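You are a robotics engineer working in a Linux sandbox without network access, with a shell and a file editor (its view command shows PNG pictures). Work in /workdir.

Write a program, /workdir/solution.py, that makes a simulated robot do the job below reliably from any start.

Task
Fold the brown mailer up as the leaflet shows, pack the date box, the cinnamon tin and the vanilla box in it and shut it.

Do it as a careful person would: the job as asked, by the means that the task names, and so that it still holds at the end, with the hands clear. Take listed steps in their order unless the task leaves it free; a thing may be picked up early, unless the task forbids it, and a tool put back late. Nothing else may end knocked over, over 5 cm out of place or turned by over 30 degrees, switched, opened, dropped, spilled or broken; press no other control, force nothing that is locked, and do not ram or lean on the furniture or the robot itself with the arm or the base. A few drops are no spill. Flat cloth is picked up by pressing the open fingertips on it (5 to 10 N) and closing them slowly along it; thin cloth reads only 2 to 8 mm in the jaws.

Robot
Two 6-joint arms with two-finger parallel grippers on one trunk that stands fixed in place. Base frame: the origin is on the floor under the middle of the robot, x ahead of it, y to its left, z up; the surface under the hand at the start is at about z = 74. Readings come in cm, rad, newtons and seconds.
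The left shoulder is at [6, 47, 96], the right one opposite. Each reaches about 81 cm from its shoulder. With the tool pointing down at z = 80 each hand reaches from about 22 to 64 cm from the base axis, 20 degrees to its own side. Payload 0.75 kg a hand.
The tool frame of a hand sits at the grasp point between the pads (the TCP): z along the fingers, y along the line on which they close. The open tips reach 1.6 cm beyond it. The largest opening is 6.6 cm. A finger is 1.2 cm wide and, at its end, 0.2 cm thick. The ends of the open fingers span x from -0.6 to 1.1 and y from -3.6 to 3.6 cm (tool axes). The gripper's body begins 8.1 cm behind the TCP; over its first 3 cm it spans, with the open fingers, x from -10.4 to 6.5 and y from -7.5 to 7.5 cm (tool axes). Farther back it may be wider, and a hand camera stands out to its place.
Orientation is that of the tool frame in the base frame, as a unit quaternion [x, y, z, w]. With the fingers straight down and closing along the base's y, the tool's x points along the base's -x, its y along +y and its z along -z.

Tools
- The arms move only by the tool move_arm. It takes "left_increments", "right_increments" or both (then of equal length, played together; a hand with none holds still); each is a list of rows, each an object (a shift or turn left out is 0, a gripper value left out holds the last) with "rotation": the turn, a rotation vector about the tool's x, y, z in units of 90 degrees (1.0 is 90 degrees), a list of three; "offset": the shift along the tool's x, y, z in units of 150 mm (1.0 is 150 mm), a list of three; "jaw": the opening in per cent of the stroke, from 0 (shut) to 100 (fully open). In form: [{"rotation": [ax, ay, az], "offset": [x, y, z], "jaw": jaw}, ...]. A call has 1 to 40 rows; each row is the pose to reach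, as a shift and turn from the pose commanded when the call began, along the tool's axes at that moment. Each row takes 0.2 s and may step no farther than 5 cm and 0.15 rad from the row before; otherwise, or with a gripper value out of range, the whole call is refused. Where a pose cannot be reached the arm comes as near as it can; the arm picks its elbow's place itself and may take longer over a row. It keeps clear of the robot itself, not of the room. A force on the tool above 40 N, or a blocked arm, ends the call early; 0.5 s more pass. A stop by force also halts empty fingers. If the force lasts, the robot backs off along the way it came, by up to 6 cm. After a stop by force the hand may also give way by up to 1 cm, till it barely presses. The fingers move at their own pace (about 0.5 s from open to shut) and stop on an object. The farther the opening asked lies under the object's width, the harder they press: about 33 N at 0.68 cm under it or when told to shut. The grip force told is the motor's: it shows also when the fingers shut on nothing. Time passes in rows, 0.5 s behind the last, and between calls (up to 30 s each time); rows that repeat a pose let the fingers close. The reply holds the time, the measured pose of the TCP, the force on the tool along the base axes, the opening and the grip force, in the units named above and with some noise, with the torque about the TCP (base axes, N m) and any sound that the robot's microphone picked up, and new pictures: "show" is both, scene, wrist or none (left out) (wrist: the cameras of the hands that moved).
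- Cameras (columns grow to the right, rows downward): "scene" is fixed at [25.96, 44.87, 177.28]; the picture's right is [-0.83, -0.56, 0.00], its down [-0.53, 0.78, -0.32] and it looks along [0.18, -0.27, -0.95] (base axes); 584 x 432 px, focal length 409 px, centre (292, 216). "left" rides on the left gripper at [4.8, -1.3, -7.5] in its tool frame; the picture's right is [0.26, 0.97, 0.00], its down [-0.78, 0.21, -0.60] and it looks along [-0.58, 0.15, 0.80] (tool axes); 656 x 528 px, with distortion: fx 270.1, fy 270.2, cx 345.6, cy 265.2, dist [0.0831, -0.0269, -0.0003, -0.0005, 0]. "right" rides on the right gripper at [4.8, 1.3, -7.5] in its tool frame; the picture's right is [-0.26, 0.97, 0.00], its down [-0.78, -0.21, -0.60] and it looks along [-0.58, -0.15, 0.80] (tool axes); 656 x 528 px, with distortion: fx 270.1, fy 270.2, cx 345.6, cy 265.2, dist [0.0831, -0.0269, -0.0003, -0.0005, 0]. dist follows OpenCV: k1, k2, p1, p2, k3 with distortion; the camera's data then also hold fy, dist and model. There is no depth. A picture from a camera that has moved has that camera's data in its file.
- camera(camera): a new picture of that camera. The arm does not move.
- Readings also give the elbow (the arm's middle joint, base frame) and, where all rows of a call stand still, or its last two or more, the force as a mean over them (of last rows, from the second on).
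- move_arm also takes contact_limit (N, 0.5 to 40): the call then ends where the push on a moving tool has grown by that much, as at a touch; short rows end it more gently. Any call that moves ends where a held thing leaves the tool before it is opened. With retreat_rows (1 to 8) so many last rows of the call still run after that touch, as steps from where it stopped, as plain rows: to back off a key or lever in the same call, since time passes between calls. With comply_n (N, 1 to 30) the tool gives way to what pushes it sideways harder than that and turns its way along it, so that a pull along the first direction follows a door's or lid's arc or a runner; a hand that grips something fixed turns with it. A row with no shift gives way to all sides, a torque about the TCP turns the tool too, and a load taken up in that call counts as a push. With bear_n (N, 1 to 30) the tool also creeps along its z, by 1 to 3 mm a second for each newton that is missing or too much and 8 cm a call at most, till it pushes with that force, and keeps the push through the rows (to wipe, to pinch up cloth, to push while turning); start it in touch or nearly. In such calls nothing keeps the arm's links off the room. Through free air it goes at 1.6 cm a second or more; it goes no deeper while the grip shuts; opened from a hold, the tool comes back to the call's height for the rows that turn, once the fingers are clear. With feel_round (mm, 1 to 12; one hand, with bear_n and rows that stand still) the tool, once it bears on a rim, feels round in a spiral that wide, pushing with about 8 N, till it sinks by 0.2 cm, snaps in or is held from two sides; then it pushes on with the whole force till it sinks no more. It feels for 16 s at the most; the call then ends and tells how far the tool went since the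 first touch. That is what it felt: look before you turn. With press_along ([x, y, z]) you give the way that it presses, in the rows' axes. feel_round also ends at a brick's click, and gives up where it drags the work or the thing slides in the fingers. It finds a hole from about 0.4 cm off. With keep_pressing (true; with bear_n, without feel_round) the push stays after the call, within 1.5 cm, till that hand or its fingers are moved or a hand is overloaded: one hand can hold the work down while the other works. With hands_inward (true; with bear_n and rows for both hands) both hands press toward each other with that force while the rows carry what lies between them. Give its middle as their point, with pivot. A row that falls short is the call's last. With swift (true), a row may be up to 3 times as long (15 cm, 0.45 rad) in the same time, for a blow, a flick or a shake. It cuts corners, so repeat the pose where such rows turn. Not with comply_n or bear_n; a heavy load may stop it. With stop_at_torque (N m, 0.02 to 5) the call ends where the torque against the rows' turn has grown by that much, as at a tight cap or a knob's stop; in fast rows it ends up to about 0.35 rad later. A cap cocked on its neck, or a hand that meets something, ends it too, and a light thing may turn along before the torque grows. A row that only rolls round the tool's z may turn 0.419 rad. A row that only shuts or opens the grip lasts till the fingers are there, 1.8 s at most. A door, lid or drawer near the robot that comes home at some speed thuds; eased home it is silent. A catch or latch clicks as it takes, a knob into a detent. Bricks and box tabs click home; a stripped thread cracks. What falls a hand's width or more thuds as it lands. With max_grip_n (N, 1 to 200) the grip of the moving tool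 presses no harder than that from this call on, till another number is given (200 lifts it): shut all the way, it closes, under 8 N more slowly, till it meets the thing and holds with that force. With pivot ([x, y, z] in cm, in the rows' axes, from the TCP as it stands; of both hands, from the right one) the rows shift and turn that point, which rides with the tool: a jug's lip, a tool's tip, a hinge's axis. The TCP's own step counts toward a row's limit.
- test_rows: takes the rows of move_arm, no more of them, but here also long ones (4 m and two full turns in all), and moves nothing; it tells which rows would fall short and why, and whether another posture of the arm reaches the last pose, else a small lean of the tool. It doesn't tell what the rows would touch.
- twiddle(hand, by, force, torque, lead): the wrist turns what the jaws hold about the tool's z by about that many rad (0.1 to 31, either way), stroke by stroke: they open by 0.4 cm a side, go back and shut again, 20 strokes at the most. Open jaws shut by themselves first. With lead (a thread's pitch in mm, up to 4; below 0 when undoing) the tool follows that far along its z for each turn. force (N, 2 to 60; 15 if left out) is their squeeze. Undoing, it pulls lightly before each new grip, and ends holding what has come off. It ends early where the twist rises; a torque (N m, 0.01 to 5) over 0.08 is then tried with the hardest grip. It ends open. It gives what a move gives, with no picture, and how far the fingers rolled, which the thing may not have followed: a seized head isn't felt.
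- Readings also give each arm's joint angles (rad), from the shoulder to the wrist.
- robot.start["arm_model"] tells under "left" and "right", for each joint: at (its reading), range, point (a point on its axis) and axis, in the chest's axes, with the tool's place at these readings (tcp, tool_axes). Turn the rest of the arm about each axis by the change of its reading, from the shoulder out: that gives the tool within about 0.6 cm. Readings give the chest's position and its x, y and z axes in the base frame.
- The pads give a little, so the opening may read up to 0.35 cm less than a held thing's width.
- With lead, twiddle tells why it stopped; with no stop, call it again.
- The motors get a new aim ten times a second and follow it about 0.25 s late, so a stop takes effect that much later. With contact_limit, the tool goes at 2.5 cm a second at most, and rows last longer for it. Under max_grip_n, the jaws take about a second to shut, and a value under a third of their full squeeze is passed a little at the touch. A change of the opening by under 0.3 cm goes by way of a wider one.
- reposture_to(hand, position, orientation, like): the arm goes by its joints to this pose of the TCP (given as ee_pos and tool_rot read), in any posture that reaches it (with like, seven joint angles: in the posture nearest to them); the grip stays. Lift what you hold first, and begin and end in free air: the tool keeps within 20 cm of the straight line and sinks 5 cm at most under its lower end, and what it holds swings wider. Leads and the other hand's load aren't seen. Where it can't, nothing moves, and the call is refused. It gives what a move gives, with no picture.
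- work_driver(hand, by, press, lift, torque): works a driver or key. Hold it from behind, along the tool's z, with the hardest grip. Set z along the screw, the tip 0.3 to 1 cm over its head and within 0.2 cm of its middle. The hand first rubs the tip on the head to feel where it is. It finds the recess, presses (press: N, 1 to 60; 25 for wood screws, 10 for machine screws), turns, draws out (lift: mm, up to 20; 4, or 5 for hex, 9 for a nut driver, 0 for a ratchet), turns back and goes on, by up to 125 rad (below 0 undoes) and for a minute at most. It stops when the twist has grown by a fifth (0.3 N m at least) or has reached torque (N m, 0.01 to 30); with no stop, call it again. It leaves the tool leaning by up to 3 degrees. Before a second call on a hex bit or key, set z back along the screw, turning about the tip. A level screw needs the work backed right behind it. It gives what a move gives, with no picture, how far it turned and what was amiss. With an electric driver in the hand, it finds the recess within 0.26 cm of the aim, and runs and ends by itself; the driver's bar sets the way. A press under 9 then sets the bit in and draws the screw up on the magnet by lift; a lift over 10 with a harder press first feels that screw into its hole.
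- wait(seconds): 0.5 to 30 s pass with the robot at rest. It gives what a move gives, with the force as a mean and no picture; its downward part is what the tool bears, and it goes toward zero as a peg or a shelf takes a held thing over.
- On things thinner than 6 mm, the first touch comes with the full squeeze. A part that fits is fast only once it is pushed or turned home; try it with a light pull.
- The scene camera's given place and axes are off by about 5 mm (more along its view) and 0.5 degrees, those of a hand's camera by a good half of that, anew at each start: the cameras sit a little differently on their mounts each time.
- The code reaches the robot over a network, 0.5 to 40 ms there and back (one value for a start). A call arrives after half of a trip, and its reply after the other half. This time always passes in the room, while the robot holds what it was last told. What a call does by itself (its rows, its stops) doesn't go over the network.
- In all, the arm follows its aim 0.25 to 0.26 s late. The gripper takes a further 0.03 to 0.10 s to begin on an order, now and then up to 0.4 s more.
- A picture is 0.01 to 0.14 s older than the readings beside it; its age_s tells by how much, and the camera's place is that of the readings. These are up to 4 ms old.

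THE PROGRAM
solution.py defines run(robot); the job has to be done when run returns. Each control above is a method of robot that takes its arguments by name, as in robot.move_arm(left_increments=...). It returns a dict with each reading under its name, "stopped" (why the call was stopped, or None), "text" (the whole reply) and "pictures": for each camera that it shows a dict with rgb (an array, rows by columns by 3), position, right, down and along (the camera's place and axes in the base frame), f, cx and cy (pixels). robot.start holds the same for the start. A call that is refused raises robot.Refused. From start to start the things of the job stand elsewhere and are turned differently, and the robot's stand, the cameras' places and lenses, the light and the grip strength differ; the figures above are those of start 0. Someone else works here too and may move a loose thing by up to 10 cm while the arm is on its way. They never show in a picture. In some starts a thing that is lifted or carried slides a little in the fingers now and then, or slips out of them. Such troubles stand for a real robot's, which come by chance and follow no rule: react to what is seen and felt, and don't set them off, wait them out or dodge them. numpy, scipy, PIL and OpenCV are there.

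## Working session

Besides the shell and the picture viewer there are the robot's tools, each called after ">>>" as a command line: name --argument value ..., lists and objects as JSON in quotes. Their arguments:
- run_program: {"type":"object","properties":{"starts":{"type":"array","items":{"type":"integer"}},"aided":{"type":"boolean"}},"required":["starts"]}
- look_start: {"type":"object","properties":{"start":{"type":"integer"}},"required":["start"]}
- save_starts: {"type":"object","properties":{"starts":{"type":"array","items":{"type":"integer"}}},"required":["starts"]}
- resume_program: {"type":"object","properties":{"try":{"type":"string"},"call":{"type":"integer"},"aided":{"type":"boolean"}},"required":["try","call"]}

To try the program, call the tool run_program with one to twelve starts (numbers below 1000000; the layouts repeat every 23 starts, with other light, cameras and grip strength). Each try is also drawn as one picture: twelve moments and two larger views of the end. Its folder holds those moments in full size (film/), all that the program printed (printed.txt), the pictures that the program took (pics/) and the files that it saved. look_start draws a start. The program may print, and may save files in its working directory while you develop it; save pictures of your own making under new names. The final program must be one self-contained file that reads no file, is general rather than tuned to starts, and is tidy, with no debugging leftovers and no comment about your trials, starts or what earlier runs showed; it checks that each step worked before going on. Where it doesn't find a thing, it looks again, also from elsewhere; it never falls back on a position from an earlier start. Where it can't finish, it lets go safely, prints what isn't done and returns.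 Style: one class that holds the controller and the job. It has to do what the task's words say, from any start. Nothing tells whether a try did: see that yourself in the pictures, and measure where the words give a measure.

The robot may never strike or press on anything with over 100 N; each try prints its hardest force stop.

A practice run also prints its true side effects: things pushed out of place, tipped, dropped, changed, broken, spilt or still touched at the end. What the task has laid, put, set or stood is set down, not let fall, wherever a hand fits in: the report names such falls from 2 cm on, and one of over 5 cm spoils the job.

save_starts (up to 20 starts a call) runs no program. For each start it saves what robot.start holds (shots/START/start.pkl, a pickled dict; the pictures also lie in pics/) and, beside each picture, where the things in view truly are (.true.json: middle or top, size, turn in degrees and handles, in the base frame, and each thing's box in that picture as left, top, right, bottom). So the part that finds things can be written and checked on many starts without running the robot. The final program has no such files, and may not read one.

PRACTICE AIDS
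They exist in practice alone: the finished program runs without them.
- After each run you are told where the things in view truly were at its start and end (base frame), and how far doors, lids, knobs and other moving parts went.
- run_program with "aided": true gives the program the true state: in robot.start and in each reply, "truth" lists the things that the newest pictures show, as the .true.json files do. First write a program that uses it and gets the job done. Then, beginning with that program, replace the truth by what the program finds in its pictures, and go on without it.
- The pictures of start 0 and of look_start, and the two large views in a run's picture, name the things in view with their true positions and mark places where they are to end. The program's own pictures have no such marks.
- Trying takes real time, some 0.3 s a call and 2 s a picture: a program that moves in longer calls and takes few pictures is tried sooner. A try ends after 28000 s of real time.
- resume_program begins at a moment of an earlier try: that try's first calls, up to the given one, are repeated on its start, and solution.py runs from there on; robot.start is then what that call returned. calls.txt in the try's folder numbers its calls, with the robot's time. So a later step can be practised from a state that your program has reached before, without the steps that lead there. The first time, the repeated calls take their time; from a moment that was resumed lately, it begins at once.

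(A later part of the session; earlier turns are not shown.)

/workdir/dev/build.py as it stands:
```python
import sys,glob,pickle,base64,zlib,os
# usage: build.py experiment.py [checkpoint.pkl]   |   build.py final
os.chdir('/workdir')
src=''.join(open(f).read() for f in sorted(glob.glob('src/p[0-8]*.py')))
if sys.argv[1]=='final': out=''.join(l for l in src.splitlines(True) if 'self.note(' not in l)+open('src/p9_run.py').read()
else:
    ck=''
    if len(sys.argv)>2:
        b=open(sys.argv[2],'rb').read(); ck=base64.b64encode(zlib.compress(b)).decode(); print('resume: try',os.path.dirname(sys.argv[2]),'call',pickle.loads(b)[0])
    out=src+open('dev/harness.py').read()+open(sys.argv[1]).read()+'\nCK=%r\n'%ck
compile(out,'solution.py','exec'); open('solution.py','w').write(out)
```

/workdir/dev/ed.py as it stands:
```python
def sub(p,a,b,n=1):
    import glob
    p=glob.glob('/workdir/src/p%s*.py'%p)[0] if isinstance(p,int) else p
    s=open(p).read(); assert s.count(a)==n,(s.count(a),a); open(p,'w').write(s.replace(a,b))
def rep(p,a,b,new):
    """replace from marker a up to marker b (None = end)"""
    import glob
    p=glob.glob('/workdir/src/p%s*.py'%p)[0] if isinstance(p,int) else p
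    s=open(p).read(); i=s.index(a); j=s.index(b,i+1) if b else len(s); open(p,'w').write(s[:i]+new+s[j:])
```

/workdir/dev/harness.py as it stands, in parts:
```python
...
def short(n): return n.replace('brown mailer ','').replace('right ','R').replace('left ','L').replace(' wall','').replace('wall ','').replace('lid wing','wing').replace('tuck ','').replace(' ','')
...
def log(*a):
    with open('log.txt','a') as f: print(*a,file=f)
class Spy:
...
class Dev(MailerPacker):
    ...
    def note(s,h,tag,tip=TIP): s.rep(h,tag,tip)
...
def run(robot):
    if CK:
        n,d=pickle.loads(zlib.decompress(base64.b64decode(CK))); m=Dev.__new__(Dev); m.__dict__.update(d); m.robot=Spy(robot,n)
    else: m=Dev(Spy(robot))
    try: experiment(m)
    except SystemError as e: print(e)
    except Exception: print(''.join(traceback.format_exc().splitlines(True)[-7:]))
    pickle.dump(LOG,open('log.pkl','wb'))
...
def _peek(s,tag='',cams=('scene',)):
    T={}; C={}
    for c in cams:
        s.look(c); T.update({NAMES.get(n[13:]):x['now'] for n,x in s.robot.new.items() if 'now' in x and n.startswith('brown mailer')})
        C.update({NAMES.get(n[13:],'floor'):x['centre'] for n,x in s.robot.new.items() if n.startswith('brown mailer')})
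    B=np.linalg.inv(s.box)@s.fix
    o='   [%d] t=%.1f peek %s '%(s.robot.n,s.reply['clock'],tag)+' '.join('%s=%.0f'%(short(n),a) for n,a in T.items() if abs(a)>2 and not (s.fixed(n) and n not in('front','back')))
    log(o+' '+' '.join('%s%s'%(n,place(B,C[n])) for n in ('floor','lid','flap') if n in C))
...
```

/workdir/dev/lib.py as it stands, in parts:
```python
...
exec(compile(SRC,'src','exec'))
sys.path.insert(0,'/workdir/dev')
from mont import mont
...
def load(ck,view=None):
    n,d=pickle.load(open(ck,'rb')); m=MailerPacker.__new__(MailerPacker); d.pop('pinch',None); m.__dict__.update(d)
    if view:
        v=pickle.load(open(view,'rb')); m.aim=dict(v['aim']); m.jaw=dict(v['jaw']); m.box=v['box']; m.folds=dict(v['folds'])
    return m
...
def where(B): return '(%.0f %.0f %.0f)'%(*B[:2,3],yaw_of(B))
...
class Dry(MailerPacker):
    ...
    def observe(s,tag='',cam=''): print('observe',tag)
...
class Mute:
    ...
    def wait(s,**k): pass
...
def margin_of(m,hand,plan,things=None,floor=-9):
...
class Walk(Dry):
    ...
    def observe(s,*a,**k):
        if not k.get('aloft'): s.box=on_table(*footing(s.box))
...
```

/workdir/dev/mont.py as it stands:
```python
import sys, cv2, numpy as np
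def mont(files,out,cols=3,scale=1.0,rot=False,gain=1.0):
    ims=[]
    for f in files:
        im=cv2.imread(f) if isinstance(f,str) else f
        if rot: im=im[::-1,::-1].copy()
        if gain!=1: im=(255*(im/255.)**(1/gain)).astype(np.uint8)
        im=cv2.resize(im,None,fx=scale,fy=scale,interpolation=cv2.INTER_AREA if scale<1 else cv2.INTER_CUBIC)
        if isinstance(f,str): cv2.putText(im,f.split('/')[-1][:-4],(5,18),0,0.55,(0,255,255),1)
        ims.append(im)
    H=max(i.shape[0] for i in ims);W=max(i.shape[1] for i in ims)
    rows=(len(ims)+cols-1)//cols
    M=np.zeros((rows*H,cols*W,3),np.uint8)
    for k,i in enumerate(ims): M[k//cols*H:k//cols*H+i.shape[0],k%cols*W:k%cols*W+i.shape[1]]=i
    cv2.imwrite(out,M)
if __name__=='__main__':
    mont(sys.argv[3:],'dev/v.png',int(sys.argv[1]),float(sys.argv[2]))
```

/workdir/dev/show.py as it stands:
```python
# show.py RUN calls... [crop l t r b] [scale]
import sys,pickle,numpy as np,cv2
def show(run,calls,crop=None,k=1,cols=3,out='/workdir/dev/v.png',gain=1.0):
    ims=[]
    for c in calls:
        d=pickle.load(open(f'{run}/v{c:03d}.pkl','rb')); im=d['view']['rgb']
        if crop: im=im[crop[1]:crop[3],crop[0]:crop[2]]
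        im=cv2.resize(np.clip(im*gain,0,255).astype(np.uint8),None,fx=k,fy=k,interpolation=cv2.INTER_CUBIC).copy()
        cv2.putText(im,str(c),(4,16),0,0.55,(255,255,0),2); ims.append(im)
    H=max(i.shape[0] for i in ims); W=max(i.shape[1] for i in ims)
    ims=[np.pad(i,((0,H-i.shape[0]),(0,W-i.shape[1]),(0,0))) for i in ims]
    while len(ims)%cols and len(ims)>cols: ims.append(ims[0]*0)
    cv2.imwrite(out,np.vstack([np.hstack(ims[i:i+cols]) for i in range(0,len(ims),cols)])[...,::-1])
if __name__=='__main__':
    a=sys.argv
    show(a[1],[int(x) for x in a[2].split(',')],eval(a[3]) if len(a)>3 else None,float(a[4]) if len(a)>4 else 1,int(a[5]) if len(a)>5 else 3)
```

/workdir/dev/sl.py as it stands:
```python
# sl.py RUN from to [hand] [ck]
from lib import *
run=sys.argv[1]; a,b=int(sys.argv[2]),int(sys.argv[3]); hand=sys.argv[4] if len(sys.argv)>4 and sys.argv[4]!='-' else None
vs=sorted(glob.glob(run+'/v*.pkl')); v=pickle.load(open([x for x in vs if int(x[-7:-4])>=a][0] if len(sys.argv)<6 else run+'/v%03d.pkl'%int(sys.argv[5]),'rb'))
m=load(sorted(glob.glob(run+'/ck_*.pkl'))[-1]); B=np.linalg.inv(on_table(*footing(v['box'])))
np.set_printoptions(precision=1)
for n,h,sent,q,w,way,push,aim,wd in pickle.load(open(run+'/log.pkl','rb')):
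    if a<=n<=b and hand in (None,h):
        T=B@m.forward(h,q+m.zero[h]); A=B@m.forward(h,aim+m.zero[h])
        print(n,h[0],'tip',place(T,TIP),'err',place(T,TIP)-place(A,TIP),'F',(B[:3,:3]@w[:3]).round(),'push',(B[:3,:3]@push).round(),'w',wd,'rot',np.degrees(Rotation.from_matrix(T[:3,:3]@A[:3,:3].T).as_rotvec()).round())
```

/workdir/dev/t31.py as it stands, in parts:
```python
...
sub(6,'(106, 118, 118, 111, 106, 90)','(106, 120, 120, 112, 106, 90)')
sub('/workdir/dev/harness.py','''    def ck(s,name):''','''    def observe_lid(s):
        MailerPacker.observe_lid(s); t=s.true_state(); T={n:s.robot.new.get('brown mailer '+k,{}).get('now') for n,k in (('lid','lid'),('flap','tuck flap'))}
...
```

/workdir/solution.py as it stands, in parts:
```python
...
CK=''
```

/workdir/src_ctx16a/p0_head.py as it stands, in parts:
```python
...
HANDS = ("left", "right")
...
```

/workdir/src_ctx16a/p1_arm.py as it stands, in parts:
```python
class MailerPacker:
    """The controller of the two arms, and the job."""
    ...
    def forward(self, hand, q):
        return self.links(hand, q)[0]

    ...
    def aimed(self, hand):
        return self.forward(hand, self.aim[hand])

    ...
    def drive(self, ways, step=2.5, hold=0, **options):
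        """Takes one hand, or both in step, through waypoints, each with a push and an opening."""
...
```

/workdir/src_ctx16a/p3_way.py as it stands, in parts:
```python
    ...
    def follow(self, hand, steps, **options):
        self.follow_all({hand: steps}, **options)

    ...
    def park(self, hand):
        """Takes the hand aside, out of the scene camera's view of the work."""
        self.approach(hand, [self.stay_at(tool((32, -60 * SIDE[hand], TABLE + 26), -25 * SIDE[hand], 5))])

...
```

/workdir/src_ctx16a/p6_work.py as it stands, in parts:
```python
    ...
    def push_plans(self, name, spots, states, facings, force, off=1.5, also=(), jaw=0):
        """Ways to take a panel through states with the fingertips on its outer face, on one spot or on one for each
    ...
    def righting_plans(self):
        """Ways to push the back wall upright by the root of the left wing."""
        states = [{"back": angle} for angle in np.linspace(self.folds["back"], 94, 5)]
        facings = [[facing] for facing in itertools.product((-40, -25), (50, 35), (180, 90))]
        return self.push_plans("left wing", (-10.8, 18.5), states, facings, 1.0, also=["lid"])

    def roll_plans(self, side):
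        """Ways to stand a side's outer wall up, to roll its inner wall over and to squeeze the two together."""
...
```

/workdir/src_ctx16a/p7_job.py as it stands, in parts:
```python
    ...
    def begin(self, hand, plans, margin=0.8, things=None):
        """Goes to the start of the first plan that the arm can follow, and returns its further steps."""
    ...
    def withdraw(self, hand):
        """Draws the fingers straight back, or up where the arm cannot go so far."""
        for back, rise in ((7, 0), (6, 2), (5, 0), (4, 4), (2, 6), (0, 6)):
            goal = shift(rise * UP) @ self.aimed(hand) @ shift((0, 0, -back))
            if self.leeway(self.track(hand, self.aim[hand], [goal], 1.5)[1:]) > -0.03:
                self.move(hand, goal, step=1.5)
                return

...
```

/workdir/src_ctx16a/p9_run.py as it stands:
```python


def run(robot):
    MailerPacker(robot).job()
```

```bash
cd /workdir/dev; cat > mkck.py <<'EOF'
# mkck.py RUN n : a checkpoint at a camera call n (state before that look's fit)
from lib import *
run,n=sys.argv[1],int(sys.argv[2])
cks=sorted((pickle.load(open(c,'rb')) for c in glob.glob(run+'/ck_*.pkl')),key=lambda c:c[0])
before=[c for c in cks if c[0]<=n]; after=[c for c in cks if c[0]>=n]
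d=dict((after[0] if after else before[-1])[1]); d['done']=before[-1][1].get('done',0) if before else d.get('done',0)
v=pickle.load(open(f'{run}/v{n:03d}.pkl','rb'))
for k in ('box','folds','held','jaw','locked','goods','packed','clutter'): d[k]=v[k]
m=MailerPacker.__new__(MailerPacker); m.__dict__.update(d)
for h in HANDS:
    L=[e for e in pickle.load(open(run+'/log.pkl','rb')) if e[0]<=n and e[1]==h]
    if L and np.abs(L[-1][3]+m.zero[h]-v['aim'][h]).max()<0.06:
        _,_,sent,q,w,way,push,aim,wd=L[-1]; d['sent'][h]=sent; d['way'][h]=way; d['push'][h]=push; d['aim'][h]=aim+m.zero[h]; print(h,'from log',L[-1][0])
    else:
        d['aim'][h]=v['aim'][h]; d['push'][h]=np.zeros(3); d['sent'][h]=m.forward(h,v['aim'][h]-m.zero[h]); print(h,'from joints')
d['fresh']=True
pickle.dump((n,d),open(f'{run}/ck_c{n}.pkl','wb')); print('done',d['done'],list(d['stands']))
EOF
python3 - <<'EOF'
import sys; sys.path.insert(0,'/workdir/dev')
from ed import *
H='/workdir/dev/harness.py'
sub(H,"m.robot=Spy(robot,n)\n","m.robot=Spy(robot,n)\n    if CK and m.__dict__.pop('fresh',0): m.reply=m.robot.wait(seconds=0.5)\n    if CK: pass\n")
sub(H,"for n,x in s.robot.new.items() if n.startswith('brown mailer')})\n    B=","for n,x in s.robot.new.items() if n.startswith('brown mailer') and 'centre' in x})\n    B=")
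EOF
grep -n "fresh" -B3 -A4 harness.py; python3 mkck.py ../runs/070_start72 200
cat > e1.py <<'EOF'
def experiment(m):
    m.observe('left outer'); m.peek('start')
    m.follow("left", m.begin("left", m.righting_plans(), 0), step=0.8, hold=1); m.peek('pushed')
    m.robot.wait(seconds=5)
    m.follow("left", [(m.aimed("left"), 0, {"back": 88})])
    m.withdraw("left"); m.park("left"); m.observe("back"); m.peek('righted')
    steps = m.begin("left", m.roll_plans('left'), -0.5); m.peek('begin')
    for k,s in enumerate(steps[:13]):
        m.follow("left",[s],step=1.2 if k<6 else 0.8); m.note('left','step %d'%k); m.peek(str({short(n):round(a) for n,a in s[2].items() if n!='push'}),('scene','left'))
    straddling = functools.partial(m.straddling, 'left', m.aimed("left"))
    m.drive({"left": [(straddling(3.4, 3), np.zeros(3), 3), (straddling(3.5, 2), np.zeros(3), 2)]}, 0.45); m.note('left','str'); m.peek('str',('scene','left','right'))
EOF
cd ..; python3 dev/build.py dev/e1.py runs/070_start72/ck_c200.pkl
```

```text
71-def run(robot):
72-    if CK:
73-        n,d=pickle.loads(zlib.decompress(base64.b64decode(CK))); m=Dev.__new__(Dev); m.__dict__.update(d); m.robot=Spy(robot,n)
74:    if CK and m.__dict__.pop('fresh',0): m.reply=m.robot.wait(seconds=0.5)
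75-    if CK: pass
76-    else: m=Dev(Spy(robot))
77-    try: experiment(m)
78-    except SystemError as e: print(e)
left from joints
right from log 194
done 2 [(41, 26.5, -109), (35.5, 23, -100), (38.5, 23, -96)]
resume: try runs/070_start72 call 200
```

>>> resume_program --try "runs/070_start72" --call 200 --aided true

```text
start 72: the program ran to its end; ended at 382 s after 62 calls; force stops 0; side effects: kit box front is still touched; kit box left side is still touched; kit box left inner is still touched; picture: runs/071_start72/film.png
truly, at the start (base frame, cm): brown mailer middle [27.9, 23.3, 74.1], turned -86.0 degrees; date box middle [44.2, -33.7, 76.4], turned -3.0 degrees; brown mailer inside top [28.3, 23.3, 74.3], turned -86.0 degrees; cinnamon tin middle [44.2, -25.2, 76.4], turned 0.0 degrees; vanilla box middle [44.2, -17.5, 76.4], turned 3.0 degrees; brown mailer right back ear middle [38.3, 11.2, 74.1], turned to 0.0 degrees (shut 90.0, open 0.0); brown mailer right outer wall middle [28.8, 9.3, 74.1], turned to 0.0 degrees (shut 90.0, open 0.0); brown mailer right wall top middle [29.0, 5.3, 74.1], turned to 0.0 degrees (shut 90.0, open 0.0); brown mailer right inner wall middle [29.3, 1.4, 74.1], turned to 0.0 degrees (shut 90.0, open 0.0); brown mailer back wall middle [37.7, 23.9, 74.1], turned to -0.0 degrees (shut 90.0, open 0.0); brown mailer right lid wing middle [48.0, 12.6, 74.1], turned to 0.0 degrees (shut 90.0, open 0.0); brown mailer right front ear middle [19.0, 9.9, 74.1], turned to -0.0 degrees (shut 90.0, open 0.0); goods board middle [44.2, -25.7, 74.8], turned 0.0 degrees; brown mailer lid middle [47.3, 24.5, 74.1], turned to -0.0 degrees (shut 90.0, open 0.0); brown mailer front wall middle [18.1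, 22.6, 74.1], turned to 0.0 degrees (shut 90.0, open 0.0); brown mailer left back ear middle [36.7, 36.6, 74.1], turned to 0.0 degrees (shut 90.0, open 0.0)
truly, at the end (base frame, cm): brown mailer middle [38.7, 20.7, 74.1], turned -92.0 degrees; date box middle [44.2, -33.7, 76.4], turned -3.0 degrees; brown mailer inside top [39.1, 20.7, 74.3], turned -92.0 degrees; cinnamon tin middle [44.2, -25.2, 76.4], turned 0.0 degrees; vanilla box middle [44.2, -17.5, 76.4], turned 3.0 degrees; brown mailer left inner wall middle [39.0, 28.7, 79.0], turned to 109.1 degrees (shut 90.0, open 0.0); brown mailer left wall top middle [39.1, 30.9, 81.7], turned to 38.6 degrees (shut 90.0, open 0.0); brown mailer left front ear middle [35.7, 30.6, 77.7], turned to 95.1 degrees (shut 90.0, open 0.0); brown mailer left outer wall middle [39.1, 31.1, 77.8], turned to 89.3 degrees (shut 90.0, open 0.0); brown mailer right front ear middle [32.2, 8.2, 77.7], turned to 0.7 degrees (shut 90.0, open 0.0); brown mailer left back ear middle [43.3, 30.6, 78.2], turned to 89.4 degrees (shut 90.0, open 0.0); brown mailer front wall middle [32.6, 20.9, 77.8], turned to 89.8 degrees (shut 90.0, open 0.0); brown mailer right outer wall middle [38.2, 6.7, 74.2], turned to 0.7 degrees (shut 90.0, open 0.0); brown mailer back wall middle [45.7, 20.5, 77.7], turned to 76.7 degrees (shut 90.0, open 0.0); brown mailer left lid wing middle [48.0, 32.3, 87.2], turned to 9.4 degrees (shut 90.0, open 0.0); brown mailer right wall top middle [38.1, 2.7, 74.2], turned to 1.2 degrees (shut 90.0, open 0.0)
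truly, parts that move: brown mailer right back ear turns from 90 (shut) to 0 (open) degrees: 0 at the start, -73 to 1 on the way, -14.6 at the end; brown mailer right outer wall turns from 90 (shut) to 0 (open) degrees: 0 at the start, -5.4 to 2.4 on the way, 0.7 at the end; brown mailer right wall top turns from 90 (shut) to 0 (open) degrees: 0 at the start, -1.3 to 1.2 on the way, 1.2 at the end; brown mailer right inner wall turns from 90 (shut) to 0 (open) degrees: 0 at the start, -1 to 1 on the way, -0.1 at the end; brown mailer back wall turns from 90 (shut) to 0 (open) degrees: -0 at the start, -0.4 to 92.4 on the way, 76.7 at the end; brown mailer right lid wing turns from 90 (shut) to 0 (open) degrees: 0 at the start, 0 to 1.4 on the way, 1 at the end; brown mailer right front ear turns from 90 (shut) to 0 (open) degrees: -0 at the start, -0 to 1.1 on the way, 0.7 at the end; brown mailer lid turns from 90 (shut) to 0 (open) degrees: -0 at the start, -0.6 to 4 on the way, -0.6 at the end
```

```bash
cd /workdir; cut -c1-230 runs/071_start72/log.txt | sed 's/ floor\[.*//'
```

```text
   [202] experiment (38.5 20.7 -91) moved [0.4 0.3 0. ] [ 0.  0. -1.] Louter=43
   [203] t=339.3 peek start front=91 Rbackear=-15 back=81 Lfrontear=96 Lbackear=88 Louter=41
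   [209] t=349.7 peek pushed Lwing=2 front=92 Lbackear=88 lid=4 Louter=41 Rbackear=-15
   [214] experiment (38.5 20.8 -91) moved [-0.1  0.   0. ] [0. 0. 0.] back=94
   [215] t=359.4 peek righted front=91 Rbackear=-15 back=92 Lfrontear=96 Lbackear=88
   [219] t=364.5 peek begin front=91 Rbackear=-15 back=92 Louter=41
   [220] step 0 l tip [-21.7  -1.6   6.4] err [-0.1 -0.1  0. ] F [-0.8  0.7  0.8] w 0.02
   [222] t=366.1 peek {} front=91 Louter=41 Lfrontear=96 Rbackear=-15 Lbackear=88
   [223] step 1 l tip [-20.4  -1.5   7.4] err [ 0.2  0.  -0. ] F [-0.5  1.8 -1.5] w 0.02
   [225] t=367.1 peek {'Louter': 43} front=91 Louter=42 Lfrontear=96 Lbackear=88 Rbackear=-15
   [226] step 2 l tip [-19.2  -1.6   8.9] err [ 0.3 -0.1 -0. ] F [-1.7  1.6 -0.8] w 1.66
   [228] t=368.4 peek {'Louter': 54} front=91 Louter=55 Lfrontear=96 Lbackear=88 Rbackear=-15
   [229] step 3 l tip [-18.2  -1.5  10.2] err [ 0.1  0.  -0.1] F [-3.2 -0.9 -2.2] w 3.24
   [231] t=369.6 peek {'Louter': 66} Linner=4 Ltop=4 front=91 Louter=63 Lfrontear=96 Lbackear=89 Rbackear=-15
   [232] step 4 l tip [-18.9  -0.7  11.7] err [-2.1  0.8  0.1] F [-16.2   2.   -1.9] w 4.68
   [234] t=370.9 peek {'Louter': 78} Linner=10 Ltop=9 front=92 Router=2 Louter=58 Lfrontear=96 Rbackear=-15 Lbackear=89
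   [235] step 5 l tip [-14.7  -1.4  12.8] err [0.4 0.1 0.2] F [-1.3 -1.7  0.9] w 6.59
   [237] t=372.1 peek {'Louter': 90} Linner=5 Ltop=6 front=90 Louter=86 Lwing=9 Lfrontear=96 Lbackear=88 Rbackear=-14 back=75
   [238] step 6 l tip [-12.2  -1.5  12.6] err [0.3 0.  0.1] F [-1.4 -1.7 -0.2] w 6.61
   [240] t=373.5 peek {'Louter': 90, 'Ltop': 10, 'Linner': 10} Linner=10 Ltop=11 front=90 Louter=90 Lfrontear=96 Lwing=9 Lbackear=91 Rbackear=-14 back=75
   [241] step 7 l tip [-10.8  -1.5  11.8] err [-0.  -0.   0.1] F [-3.9 -2.3  2.3] w 6.6
   [243] t=374.7 peek {'Louter': 90, 'Ltop': 20, 'Linner': 20} Linner=14 Ltop=24 front=90 Louter=90 Lfrontear=96 Lwing=9 Lbackear=92 Rbackear=-14 back=75
   [244] step 8 l tip [-9.5 -1.5 10.4] err [-0.  0.  0.] F [-2.8 -2.1  2.6] w 6.61
   [246] t=376.0 peek {'Louter': 90, 'Ltop': 30, 'Linner': 30} Linner=14 Ltop=45 Louter=90 Lfrontear=96 front=90 Lwing=9 Rbackear=-14 back=75
   [247] step 9 l tip [-8.8 -1.5  9. ] err [0.  0.  0.1] F [-0.6  0.1  3.5] w 6.61
   [249] t=377.2 peek {'Louter': 90, 'Ltop': 40, 'Linner': 40} Ltop=62 Linner=14 Lfrontear=96 Louter=90 front=90 Lwing=9 back=76 Rbackear=-14 Lbackear=98
   [250] step 10 l tip [-8.7 -1.5  7.4] err [-0.   0.   0.1] F [-0.8  1.1  5.5] w 6.6
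   [252] t=378.4 peek {'Louter': 90, 'Ltop': 50, 'Linner': 50} Ltop=61 Linner=37 Lfrontear=96 Louter=90 Lbackear=99 front=90 Lwing=9 back=76 Rbackear=-14
   [253] step 11 l tip [-8.8 -1.5  5.7] err [-0. -0.  0.] F [ 0.2 -0.2  4. ] w 5.88
   [255] t=379.4 peek {'Louter': 90, 'Ltop': 60, 'Linner': 60} Ltop=51 Linner=70 Lfrontear=96 Louter=90 Lbackear=95 front=90 Lwing=9 back=76 Rbackear=-14
   [256] step 12 l tip [-8.6 -1.4  4.6] err [0.3 0.1 0.3] F [1.1 0.  4.2] w 4.46
   [258] t=380.4 peek {'Louter': 90, 'Ltop': 70, 'Linner': 70} Linner=89 Ltop=47 Lfrontear=96 Louter=88 Lbackear=89 front=90 back=76 Lwing=9 Rbackear=-14
   [259] str l tip [-9.  -1.3  4.4] err [0.4 0.2 0.9] F [-0.5 -5.3 17.4] w 2.94
   [262] t=382.1 peek str Linner=109 Ltop=39 Lfrontear=95 Louter=89 Lbackear=89 front=90 back=77 Lwing=9 Rbackear=-15
```

```bash
cd /workdir; grep -v "^==" runs/070_start79/log.txt | cut -c1-220 | tail -22; cd dev; python3 show.py ../runs/070_start79 205,220,233 "(180,80,480,380)" 1.6 3; ls ../runs/070_start79/v2*
```

```text
   [182] fold_ear (39.1 22.4 -99) moved [0.3 0.2 0. ] [ 0.  0. -1.] Lfrontear=96 Lwing=7
   [184] raise_flap (38.2 22.6 -97) moved [ 0.  -0.9 -0.6] [4. 0. 1.]   ERR [ 0.   0.1 -0.6] [5. 0. 0.] front 78 not 82
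   [195] raise_flap (38.4 22.4 -98) moved [ 0.1 -0.7  0. ] [0. 0. 1.] Louter=44
   [205] right_back (38.5 22.6 -98) moved [-0.2  0.   0. ] [0. 0. 0.] back=93
   [216] STOPPED stopped in row 3 (left hand): the force on the tool passed its limit at 40 N (the readings are from after the stop); the commanded pose is now the measured one
!! [216] t=373 the left wall locked: stopped in row 3 (left hand): the force on the tool passed its limit at 40 N (the readings (lock_side>roll_side)
   [222] recover (38.6 22.6 -98) moved [0.  0.1 0. ] [0. 0. 0.] front=88 back=73 Louter=51 Ltop=26 Linner=66 Rbackear=-13
   [224] hold_front (38.6 22.6 -98) moved [0. 0. 0.] [0. 0. 0.] 
   [233] right_back (38.3 22.6 -97) moved [ 0.  -0.3  0. ] [0. 0. 1.] back=73
!! [233] t=402 the left wall locked: the back wall is not upright (lock_side>right_back)
   [237] recover (38.5 22.7 -97) moved [0.  0.2 0. ] [0. 0. 0.] front=88 back=74 Lfrontear=110 Lbackear=106 Louter=52 Ltop=25 Linner=65 Rbackear=-12  ERR [ 0.   0.1 -0.1] [0. 0. 0.] Lfrontear 96 not 110
   [239] hold_front (38.3 22.6 -97) moved [ 0.  -0.2  0. ] [0. 0. 0.]   ERR [ 0.  -0.1 -0.1] [0. 0. 1.] Lfrontear 96 not 110
   [249] right_back (38.3 22.6 -97) moved [0. 0. 0.] [0. 0. 0.] back=73  ERR [ 0.  -0.1 -0.1] [0. 0. 1.] Lfrontear 96 not 110
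!! [249] t=429 the left wall locked: the back wall is not upright (lock_side>right_back)
   [253] recover (38.5 22.7 -97) moved [-0.1  0.2  0. ] [0. 0. 0.] front=89 back=73 Lfrontear=110 Lbackear=106 Louter=52 Ltop=25 Linner=66 Rbackear=-13  ERR [ 0.   0.  -0.1] [0. 0. 0.] Lfrontear 96 not 110
   [255] hold_front (38.4 22.7 -97) moved [ 0.  -0.1  0. ] [0. 0. 0.]   ERR [ 0.   0.  -0.1] [0. 0. 0.] Lfrontear 96 not 110
   [265] right_back (38.4 22.7 -97) moved [0. 0. 0.] [0. 0. 0.] back=73  ERR [0. 0. 0.] [0. 0. 0.] Lfrontear 96 not 110
!! [265] t=458 the left wall locked: the back wall is not upright (lock_side>right_back)
   [269] recover (38.4 22.7 -97) moved [0. 0. 0.] [0. 0. 0.] front=87 back=73 Lfrontear=109 Lbackear=105 Louter=52 Ltop=25 Linner=64 Rbackear=-12  ERR [-0.1  0.   0. ] [0. 0. 0.] Lfrontear 96 not 109
   [271] hold_front (38.3 22.7 -97) moved [ 0.  -0.1  0. ] [0. 0. 0.]   ERR [-0.1 -0.1  0. ] [0. 0. 0.] Lfrontear 96 not 109
   [281] right_back (38.3 22.6 -97) moved [0.1 0.  0. ] [0. 0. 0.] back=73  ERR [ 0.1 -0.1 -0.1] [0. 0. 0.] Lfrontear 96 not 109
!! [281] t=487 the left wall locked: the back wall is not upright (lock_side>right_back)
../runs/070_start79/v205.pkl
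../runs/070_start79/v222.pkl
../runs/070_start79/v224.pkl
../runs/070_start79/v233.pkl
../runs/070_start79/v237.pkl
../runs/070_start79/v239.pkl
../runs/070_start79/v249.pkl
../runs/070_start79/v253.pkl
../runs/070_start79/v255.pkl
../runs/070_start79/v265.pkl
../runs/070_start79/v269.pkl
../runs/070_start79/v271.pkl
../runs/070_start79/v281.pklTraceback (most recent call last):
  File "/workdir/dev/show.py", line 16, in <module>
    show(a[1],[int(x) for x in a[2].split(',')],eval(a[3]) if len(a)>3 else None,float(a[4]) if len(a)>4 else 1,int(a[5]) if len(a)>5 else 3)
    ~~~~^^^^^^^^^^^^^^^^^^^^^^^^^^^^^^^^^^^^^^^^^^^^^^^^^^^^^^^^^^^^^^^^^^^^^^^^^^^^^^^^^^^^^^^^^^^^^^^^^^^^^^^^^^^^^^^^^^^^^^^^^^^^^^^^^^^^^
  File "/workdir/dev/show.py", line 6, in show
    d=pickle.load(open(f'{run}/v{c:03d}.pkl','rb')); im=d['view']['rgb']
                  ~~~~^^^^^^^^^^^^^^^^^^^^^^^^^^^^
FileNotFoundError: [Errno 2] No such file or directory: '../runs/070_start79/v220.pkl'
```

```bash
cd /workdir/dev; python3 show.py ../runs/070_start79 205,222,233 "(200,130,420,350)" 2.4 3; python3 sl.py ../runs/070_start79 224 233 left | cut -c1-150; python3 - <<'EOF'
import pickle
for n in (205,222,233):
    d=pickle.load(open(f'../runs/070_start79/v{n}.pkl','rb')); print(n,{k[13:]:d['truth'][k].get('now') for k in d['new'] if k.startswith('brown mailer ')})
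EOF
```

```text
225 l tip [-36.2 -11.7  26.2] err [-0.   0.1  0.2] F [-0.  1.  0.] push [0. 0. 0.] w 0.0 rot [ 0.  0. -0.]
228 l tip [-11.    5.5  12.1] err [-0.1 -0.2 -0.4] F [-1.  5. -1.] push [ 0. -1. -0.] w 0.0 rot [-1.  0. -0.]
230 l tip [-11.    5.4  12.1] err [-0.1 -0.2 -0.4] F [-1.  1. -1.] push [0. 0. 0.] w 0.0 rot [-1.  0. -0.]
231 l tip [-14.    8.2  18.3] err [-0.1 -0.   0.1] F [-0. -5. -1.] push [0. 0. 0.] w 0.0 rot [0. 0. 0.]
205 {'inside': None, 'right front ear': 0.7, 'front wall': 89.5, 'right outer wall': 0.2, 'right wall top': -0.2, 'right lid wing': 1.0, 'right back ear': -14.3, 'back wall': 92.2, 'lid': 1.2, 'right inner wall': -0.2, 'left front ear': 96.4, 'left back ear': 88.8}
222 {'inside': None, 'right front ear': 0.6, 'front wall': 89.0, 'right outer wall': 0.2, 'right wall top': -0.2, 'right back ear': -14.4, 'back wall': 73.6, 'right inner wall': -0.2, 'right lid wing': 1.0, 'left front ear': 96.5, 'lid': -0.7, 'left inner wall': 66.3}
233 {'inside': None, 'right front ear': 0.6, 'front wall': 88.2, 'right outer wall': 0.4, 'right wall top': -0.2, 'right back ear': -14.4, 'back wall': 73.3, 'right inner wall': -0.2, 'right lid wing': 1.0, 'left front ear': 96.4, 'lid': -0.7, 'left inner wall': 66.2}
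```

View /workdir/dev/v.png

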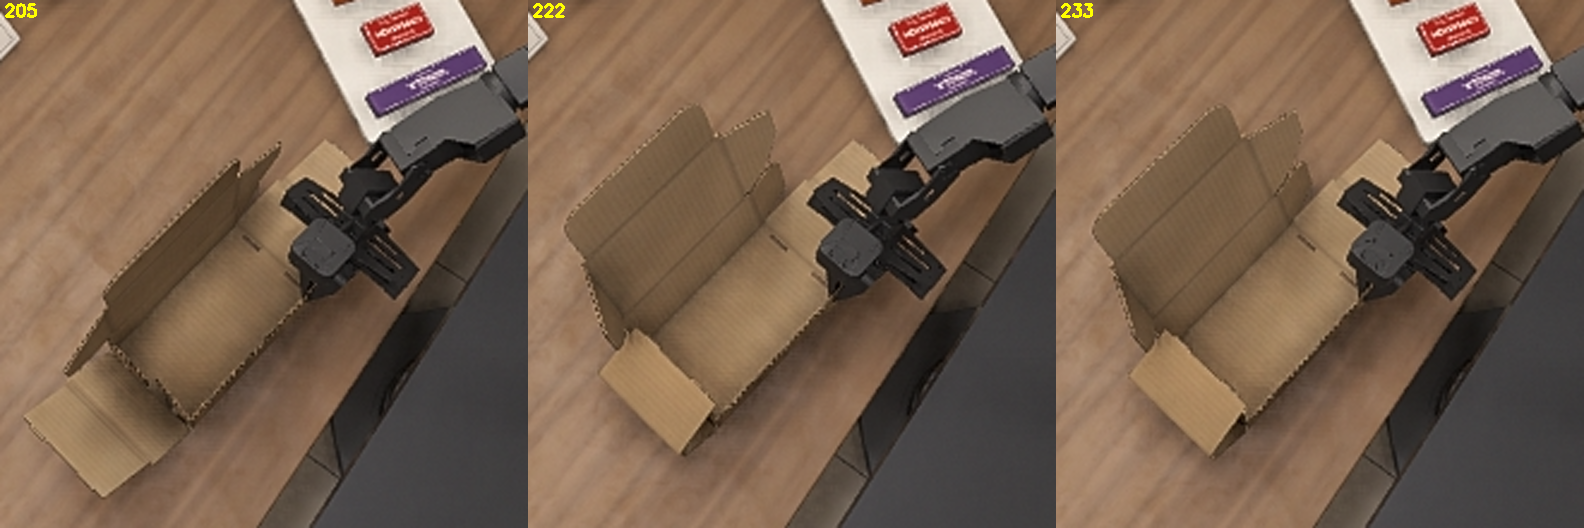

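```bash
cd /workdir/dev; cat > t41.py <<'EOF'
from lib import *
for s,n in ((69,188),(70,197),(72,200),(73,194),(78,273),(79,195),(80,201),(76,193),(79,224)):
    run=f'../runs/070_start{s}'; m=load(sorted(glob.glob(run+'/ck_*.pkl'))[0],f'{run}/v{n}.pkl'); o='%d %s back %.0f '%(s,where(m.box),m.folds['back'])
    for name,spot in (('left wing',(-10.8,18.5)),('lid',(-8.3,18.5)),('lid',(-8.3,15.5)),('back',(-9,12.6))):
        states=[{"back":a} for a in np.linspace(m.folds["back"],87,5)]
        fs=list(itertools.product((-40,-25,-15),(60,50,35),(180,90,-90,0)))
        res=[(margin_of(m,'left',p),f) for f,p in zip(fs,m.push_plans(name,spot,states,[[f] for f in fs],1.0,also=['lid','back','left wing'] if name=='left wing' else ['lid','back']))]
        res.sort(key=lambda r:-r[0][0]); o+='\n    %s %s: '%(name,spot)+' '.join('%s %.1f/%.2f'%(f,*r) for r,f in res[:5] if r[0]>-1)
    print(o,flush=True)
EOF
OMP_NUM_THREADS=1 python3 t41.py
```

```text
69 (37 29 -103) back 80 
    left wing (-10.8, 18.5): (-25, 60, 90) 3.7/0.05 (-25, 50, 0) 3.5/0.16 (-15, 50, 90) 3.3/0.34 (-25, 50, 180) 3.2/0.16 (-25, 50, 90) 3.0/0.18
    lid (-8.3, 18.5): (-25, 60, -90) -0.1/0.10 (-25, 60, 90) -0.1/0.12 (-25, 50, 90) -0.2/0.25 (-25, 50, -90) -0.3/0.23 (-15, 60, -90) -0.5/0.28
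    lid (-8.3, 15.5): (-40, 50, 90) 0.0/0.07 (-40, 50, 180) -0.0/0.05 (-40, 50, 0) -0.3/0.07 (-25, 60, 90) -0.4/0.17 (-25, 60, -90) -0.4/0.14
    back (-9, 12.6): (-40, 50, 0) -0.2/0.12 (-25, 60, -90) -0.3/0.10 (-40, 50, 90) -0.5/0.11 (-40, 50, -90) -0.5/0.08 (-25, 60, 90) -0.6/0.13
70 (39 22 -97) back 83 
    left wing (-10.8, 18.5): (-25, 60, 90) 3.7/0.25 (-25, 50, 0) 3.6/0.34 (-15, 50, 90) 3.4/0.45 (-25, 50, 180) 3.2/0.34 (-25, 50, 90) 3.2/0.36
    lid (-8.3, 18.5): (-40, 50, 180) 0.2/0.13 (-40, 50, -90) 0.2/0.11 (-40, 50, 90) 0.1/0.14 (-25, 60, -90) 0.1/0.27 (-40, 50, 0) 0.0/0.13
    lid (-8.3, 15.5): (-40, 50, 90) 0.1/0.19 (-40, 50, 180) -0.0/0.17 (-25, 60, 90) -0.1/0.26 (-40, 50, 0) -0.1/0.19 (-25, 60, -90) -0.4/0.23
    back (-9, 12.6): (-40, 50, 0) -0.0/0.17 (-40, 50, 90) -0.2/0.16 (-25, 60, -90) -0.2/0.19 (-40, 50, -90) -0.4/0.13 (-40, 50, 180) -0.6/0.14
72 (38 21 -90) back 81 
    left wing (-10.8, 18.5): (-40, 60, 90) 4.1/0.14 (-25, 60, 90) 3.7/0.39 (-40, 60, 0) 3.6/0.13 (-25, 50, 0) 3.5/0.47 (-15, 50, 90) 3.3/0.46
    lid (-8.3, 18.5): (-40, 60, 180) 0.2/0.16 (-40, 60, 0) 0.2/0.17 (-40, 50, 180) 0.2/0.29 (-40, 60, -90) 0.1/0.15 (-40, 50, -90) 0.1/0.28
    lid (-8.3, 15.5): (-40, 60, 90) 0.2/0.19 (-40, 60, 180) 0.1/0.16 (-40, 60, 0) 0.1/0.19 (-40, 50, 90) 0.0/0.32 (-40, 60, -90) 0.0/0.16
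    back (-9, 12.6): (-40, 60, -90) 0.2/0.12 (-40, 60, 90) 0.2/0.15 (-40, 60, 180) 0.1/0.13 (-40, 60, 0) 0.1/0.16 (-40, 50, 0) -0.1/0.29
73 (38 21 -98) back 79 
    left wing (-10.8, 18.5): (-25, 60, 90) 3.7/0.22 (-25, 50, 0) 3.5/0.30 (-15, 50, 90) 3.2/0.42 (-25, 50, 180) 3.2/0.28 (-25, 50, 90) 3.0/0.32
    lid (-8.3, 18.5): (-40, 50, 180) 0.1/0.08 (-40, 50, -90) 0.0/0.07 (-40, 50, 90) -0.1/0.10 (-40, 50, 0) -0.1/0.09 (-25, 60, 90) -0.2/0.25
    lid (-8.3, 15.5): (-40, 50, 90) 0.0/0.15 (-40, 50, 180) -0.1/0.11 (-40, 50, 0) -0.4/0.14 (-25, 60, -90) -0.4/0.20 (-25, 60, 90) -0.4/0.23
    back (-9, 12.6): (-40, 50, 0) -0.3/0.14 (-25, 60, -90) -0.4/0.17 (-40, 50, 90) -0.5/0.13 (-40, 50, -90) -0.6/0.10 (-25, 60, 0) -0.7/0.19
78 (38 28 -98) back 81 
    left wing (-10.8, 18.5): (-25, 60, 90) 3.7/0.14 (-25, 50, 0) 3.6/0.25 (-15, 50, 90) 3.3/0.42 (-25, 50, 180) 3.2/0.24 (-25, 50, 90) 3.1/0.26
    lid (-8.3, 18.5): (-40, 50, 180) 0.2/0.05 (-40, 50, -90) 0.1/0.04 (-40, 50, 90) 0.0/0.06 (-25, 60, -90) -0.0/0.19 (-40, 50, 0) -0.0/0.06
    lid (-8.3, 15.5): (-40, 50, 90) 0.1/0.14 (-40, 50, 180) -0.0/0.13 (-40, 50, 0) -0.2/0.14 (-25, 60, 90) -0.2/0.22 (-25, 60, -90) -0.4/0.20
    back (-9, 12.6): (-40, 50, 0) -0.1/0.16 (-25, 60, -90) -0.2/0.15 (-40, 50, 90) -0.4/0.15 (-40, 50, -90) -0.4/0.12 (-25, 60, 0) -0.6/0.18
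79 (39 22 -99) back 82 
    left wing (-10.8, 18.5): (-25, 60, 90) 3.5/0.20 (-15, 50, 90) 3.4/0.43 (-15, 50, 180) 3.2/0.39 (-25, 50, 180) 3.2/0.29 (-25, 50, 0) 3.0/0.30
    lid (-8.3, 18.5): (-40, 50, 0) 0.1/0.03 (-40, 50, 90) 0.1/0.04 (-25, 60, -90) 0.1/0.19 (-25, 60, 90) 0.0/0.22 (-25, 60, 180) -0.0/0.20
    lid (-8.3, 15.5): (-25, 60, 90) 0.1/0.19 (-40, 50, 90) 0.1/0.10 (-40, 50, 180) -0.0/0.07 (-25, 60, 180) -0.1/0.17 (-40, 50, 0) -0.1/0.10
    back (-9, 12.6): (-40, 50, 0) 0.1/0.09 (-40, 50, 90) 0.0/0.09 (-40, 50, -90) 0.0/0.05 (-25, 60, 0) -0.2/0.16 (-25, 60, -90) -0.2/0.13
80 (39 24 -90) back 80 
    left wing (-10.8, 18.5): (-40, 60, 90) 3.7/0.08 (-25, 60, 90) 3.7/0.34 (-40, 60, 0) 3.6/0.08 (-25, 50, 0) 3.5/0.43 (-15, 50, 90) 3.3/0.47
    lid (-8.3, 18.5): (-40, 60, 180) 0.2/0.11 (-40, 60, 0) 0.2/0.11 (-40, 50, 180) 0.2/0.24 (-40, 60, -90) 0.1/0.10 (-40, 60, 90) 0.1/0.11
    lid (-8.3, 15.5): (-40, 60, 90) 0.2/0.15 (-40, 60, 0) 0.1/0.16 (-40, 50, 90) 0.0/0.29 (-40, 50, 180) -0.0/0.27 (-40, 60, -90) -0.0/0.12
    back (-9, 12.6): (-40, 60, -90) 0.2/0.09 (-40, 60, 90) 0.2/0.12 (-40, 60, 0) 0.0/0.13 (-40, 60, 180) 0.0/0.10 (-40, 50, 0) -0.2/0.27
76 (37 29 -98) back 81 
    left wing (-10.8, 18.5): (-25, 60, 90) 3.7/0.17 (-25, 50, 0) 3.5/0.28 (-15, 50, 90) 3.3/0.43 (-25, 50, 180) 3.2/0.28 (-25, 50, 90) 3.1/0.29
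    lid (-8.3, 18.5): (-40, 50, 180) 0.2/0.11 (-40, 50, -90) 0.1/0.10 (-25, 60, -90) 0.1/0.21 (-40, 50, 90) 0.0/0.12 (-40, 50, 0) 0.0/0.12
    lid (-8.3, 15.5): (-40, 50, 90) 0.1/0.19 (-40, 50, 180) -0.0/0.18 (-25, 60, 90) -0.1/0.27 (-40, 50, 0) -0.2/0.19 (-25, 60, -90) -0.4/0.25
    back (-9, 12.6): (-40, 60, 90) 0.2/0.05 (-40, 60, 0) 0.1/0.06 (-40, 50, 0) -0.0/0.23 (-25, 60, -90) -0.2/0.21 (-40, 50, 90) -0.3/0.22
79 (39 23 -98) back 73 
    left wing (-10.8, 18.5): (-15, 50, 0) 2.5/0.33 (-15, 50, 180) 2.5/0.32 (-25, 50, 90) 2.3/0.24 (-25, 50, -90) 2.3/0.21 (-15, 60, 0) 2.3/0.24
    lid (-8.3, 18.5): (-25, 60, 90) -0.1/0.16 (-25, 60, -90) -0.1/0.12 (-25, 50, -90) -0.3/0.24 (-25, 50, 90) -0.3/0.27 (-15, 60, -90) -0.4/0.28
    lid (-8.3, 15.5): (-40, 50, 90) -0.2/0.04 (-25, 60, -90) -0.4/0.12 (-25, 60, 90) -0.4/0.15 (-40, 50, 0) -0.6/0.03 (-25, 60, 0) -0.6/0.15
    back (-9, 12.6): (-40, 50, 0) -0.2/0.07 (-25, 60, 0) -0.4/0.14 (-25, 60, -90) -0.5/0.11 (-15, 60, 0) -0.7/0.26 (-40, 50, 90) -0.8/0.07
```

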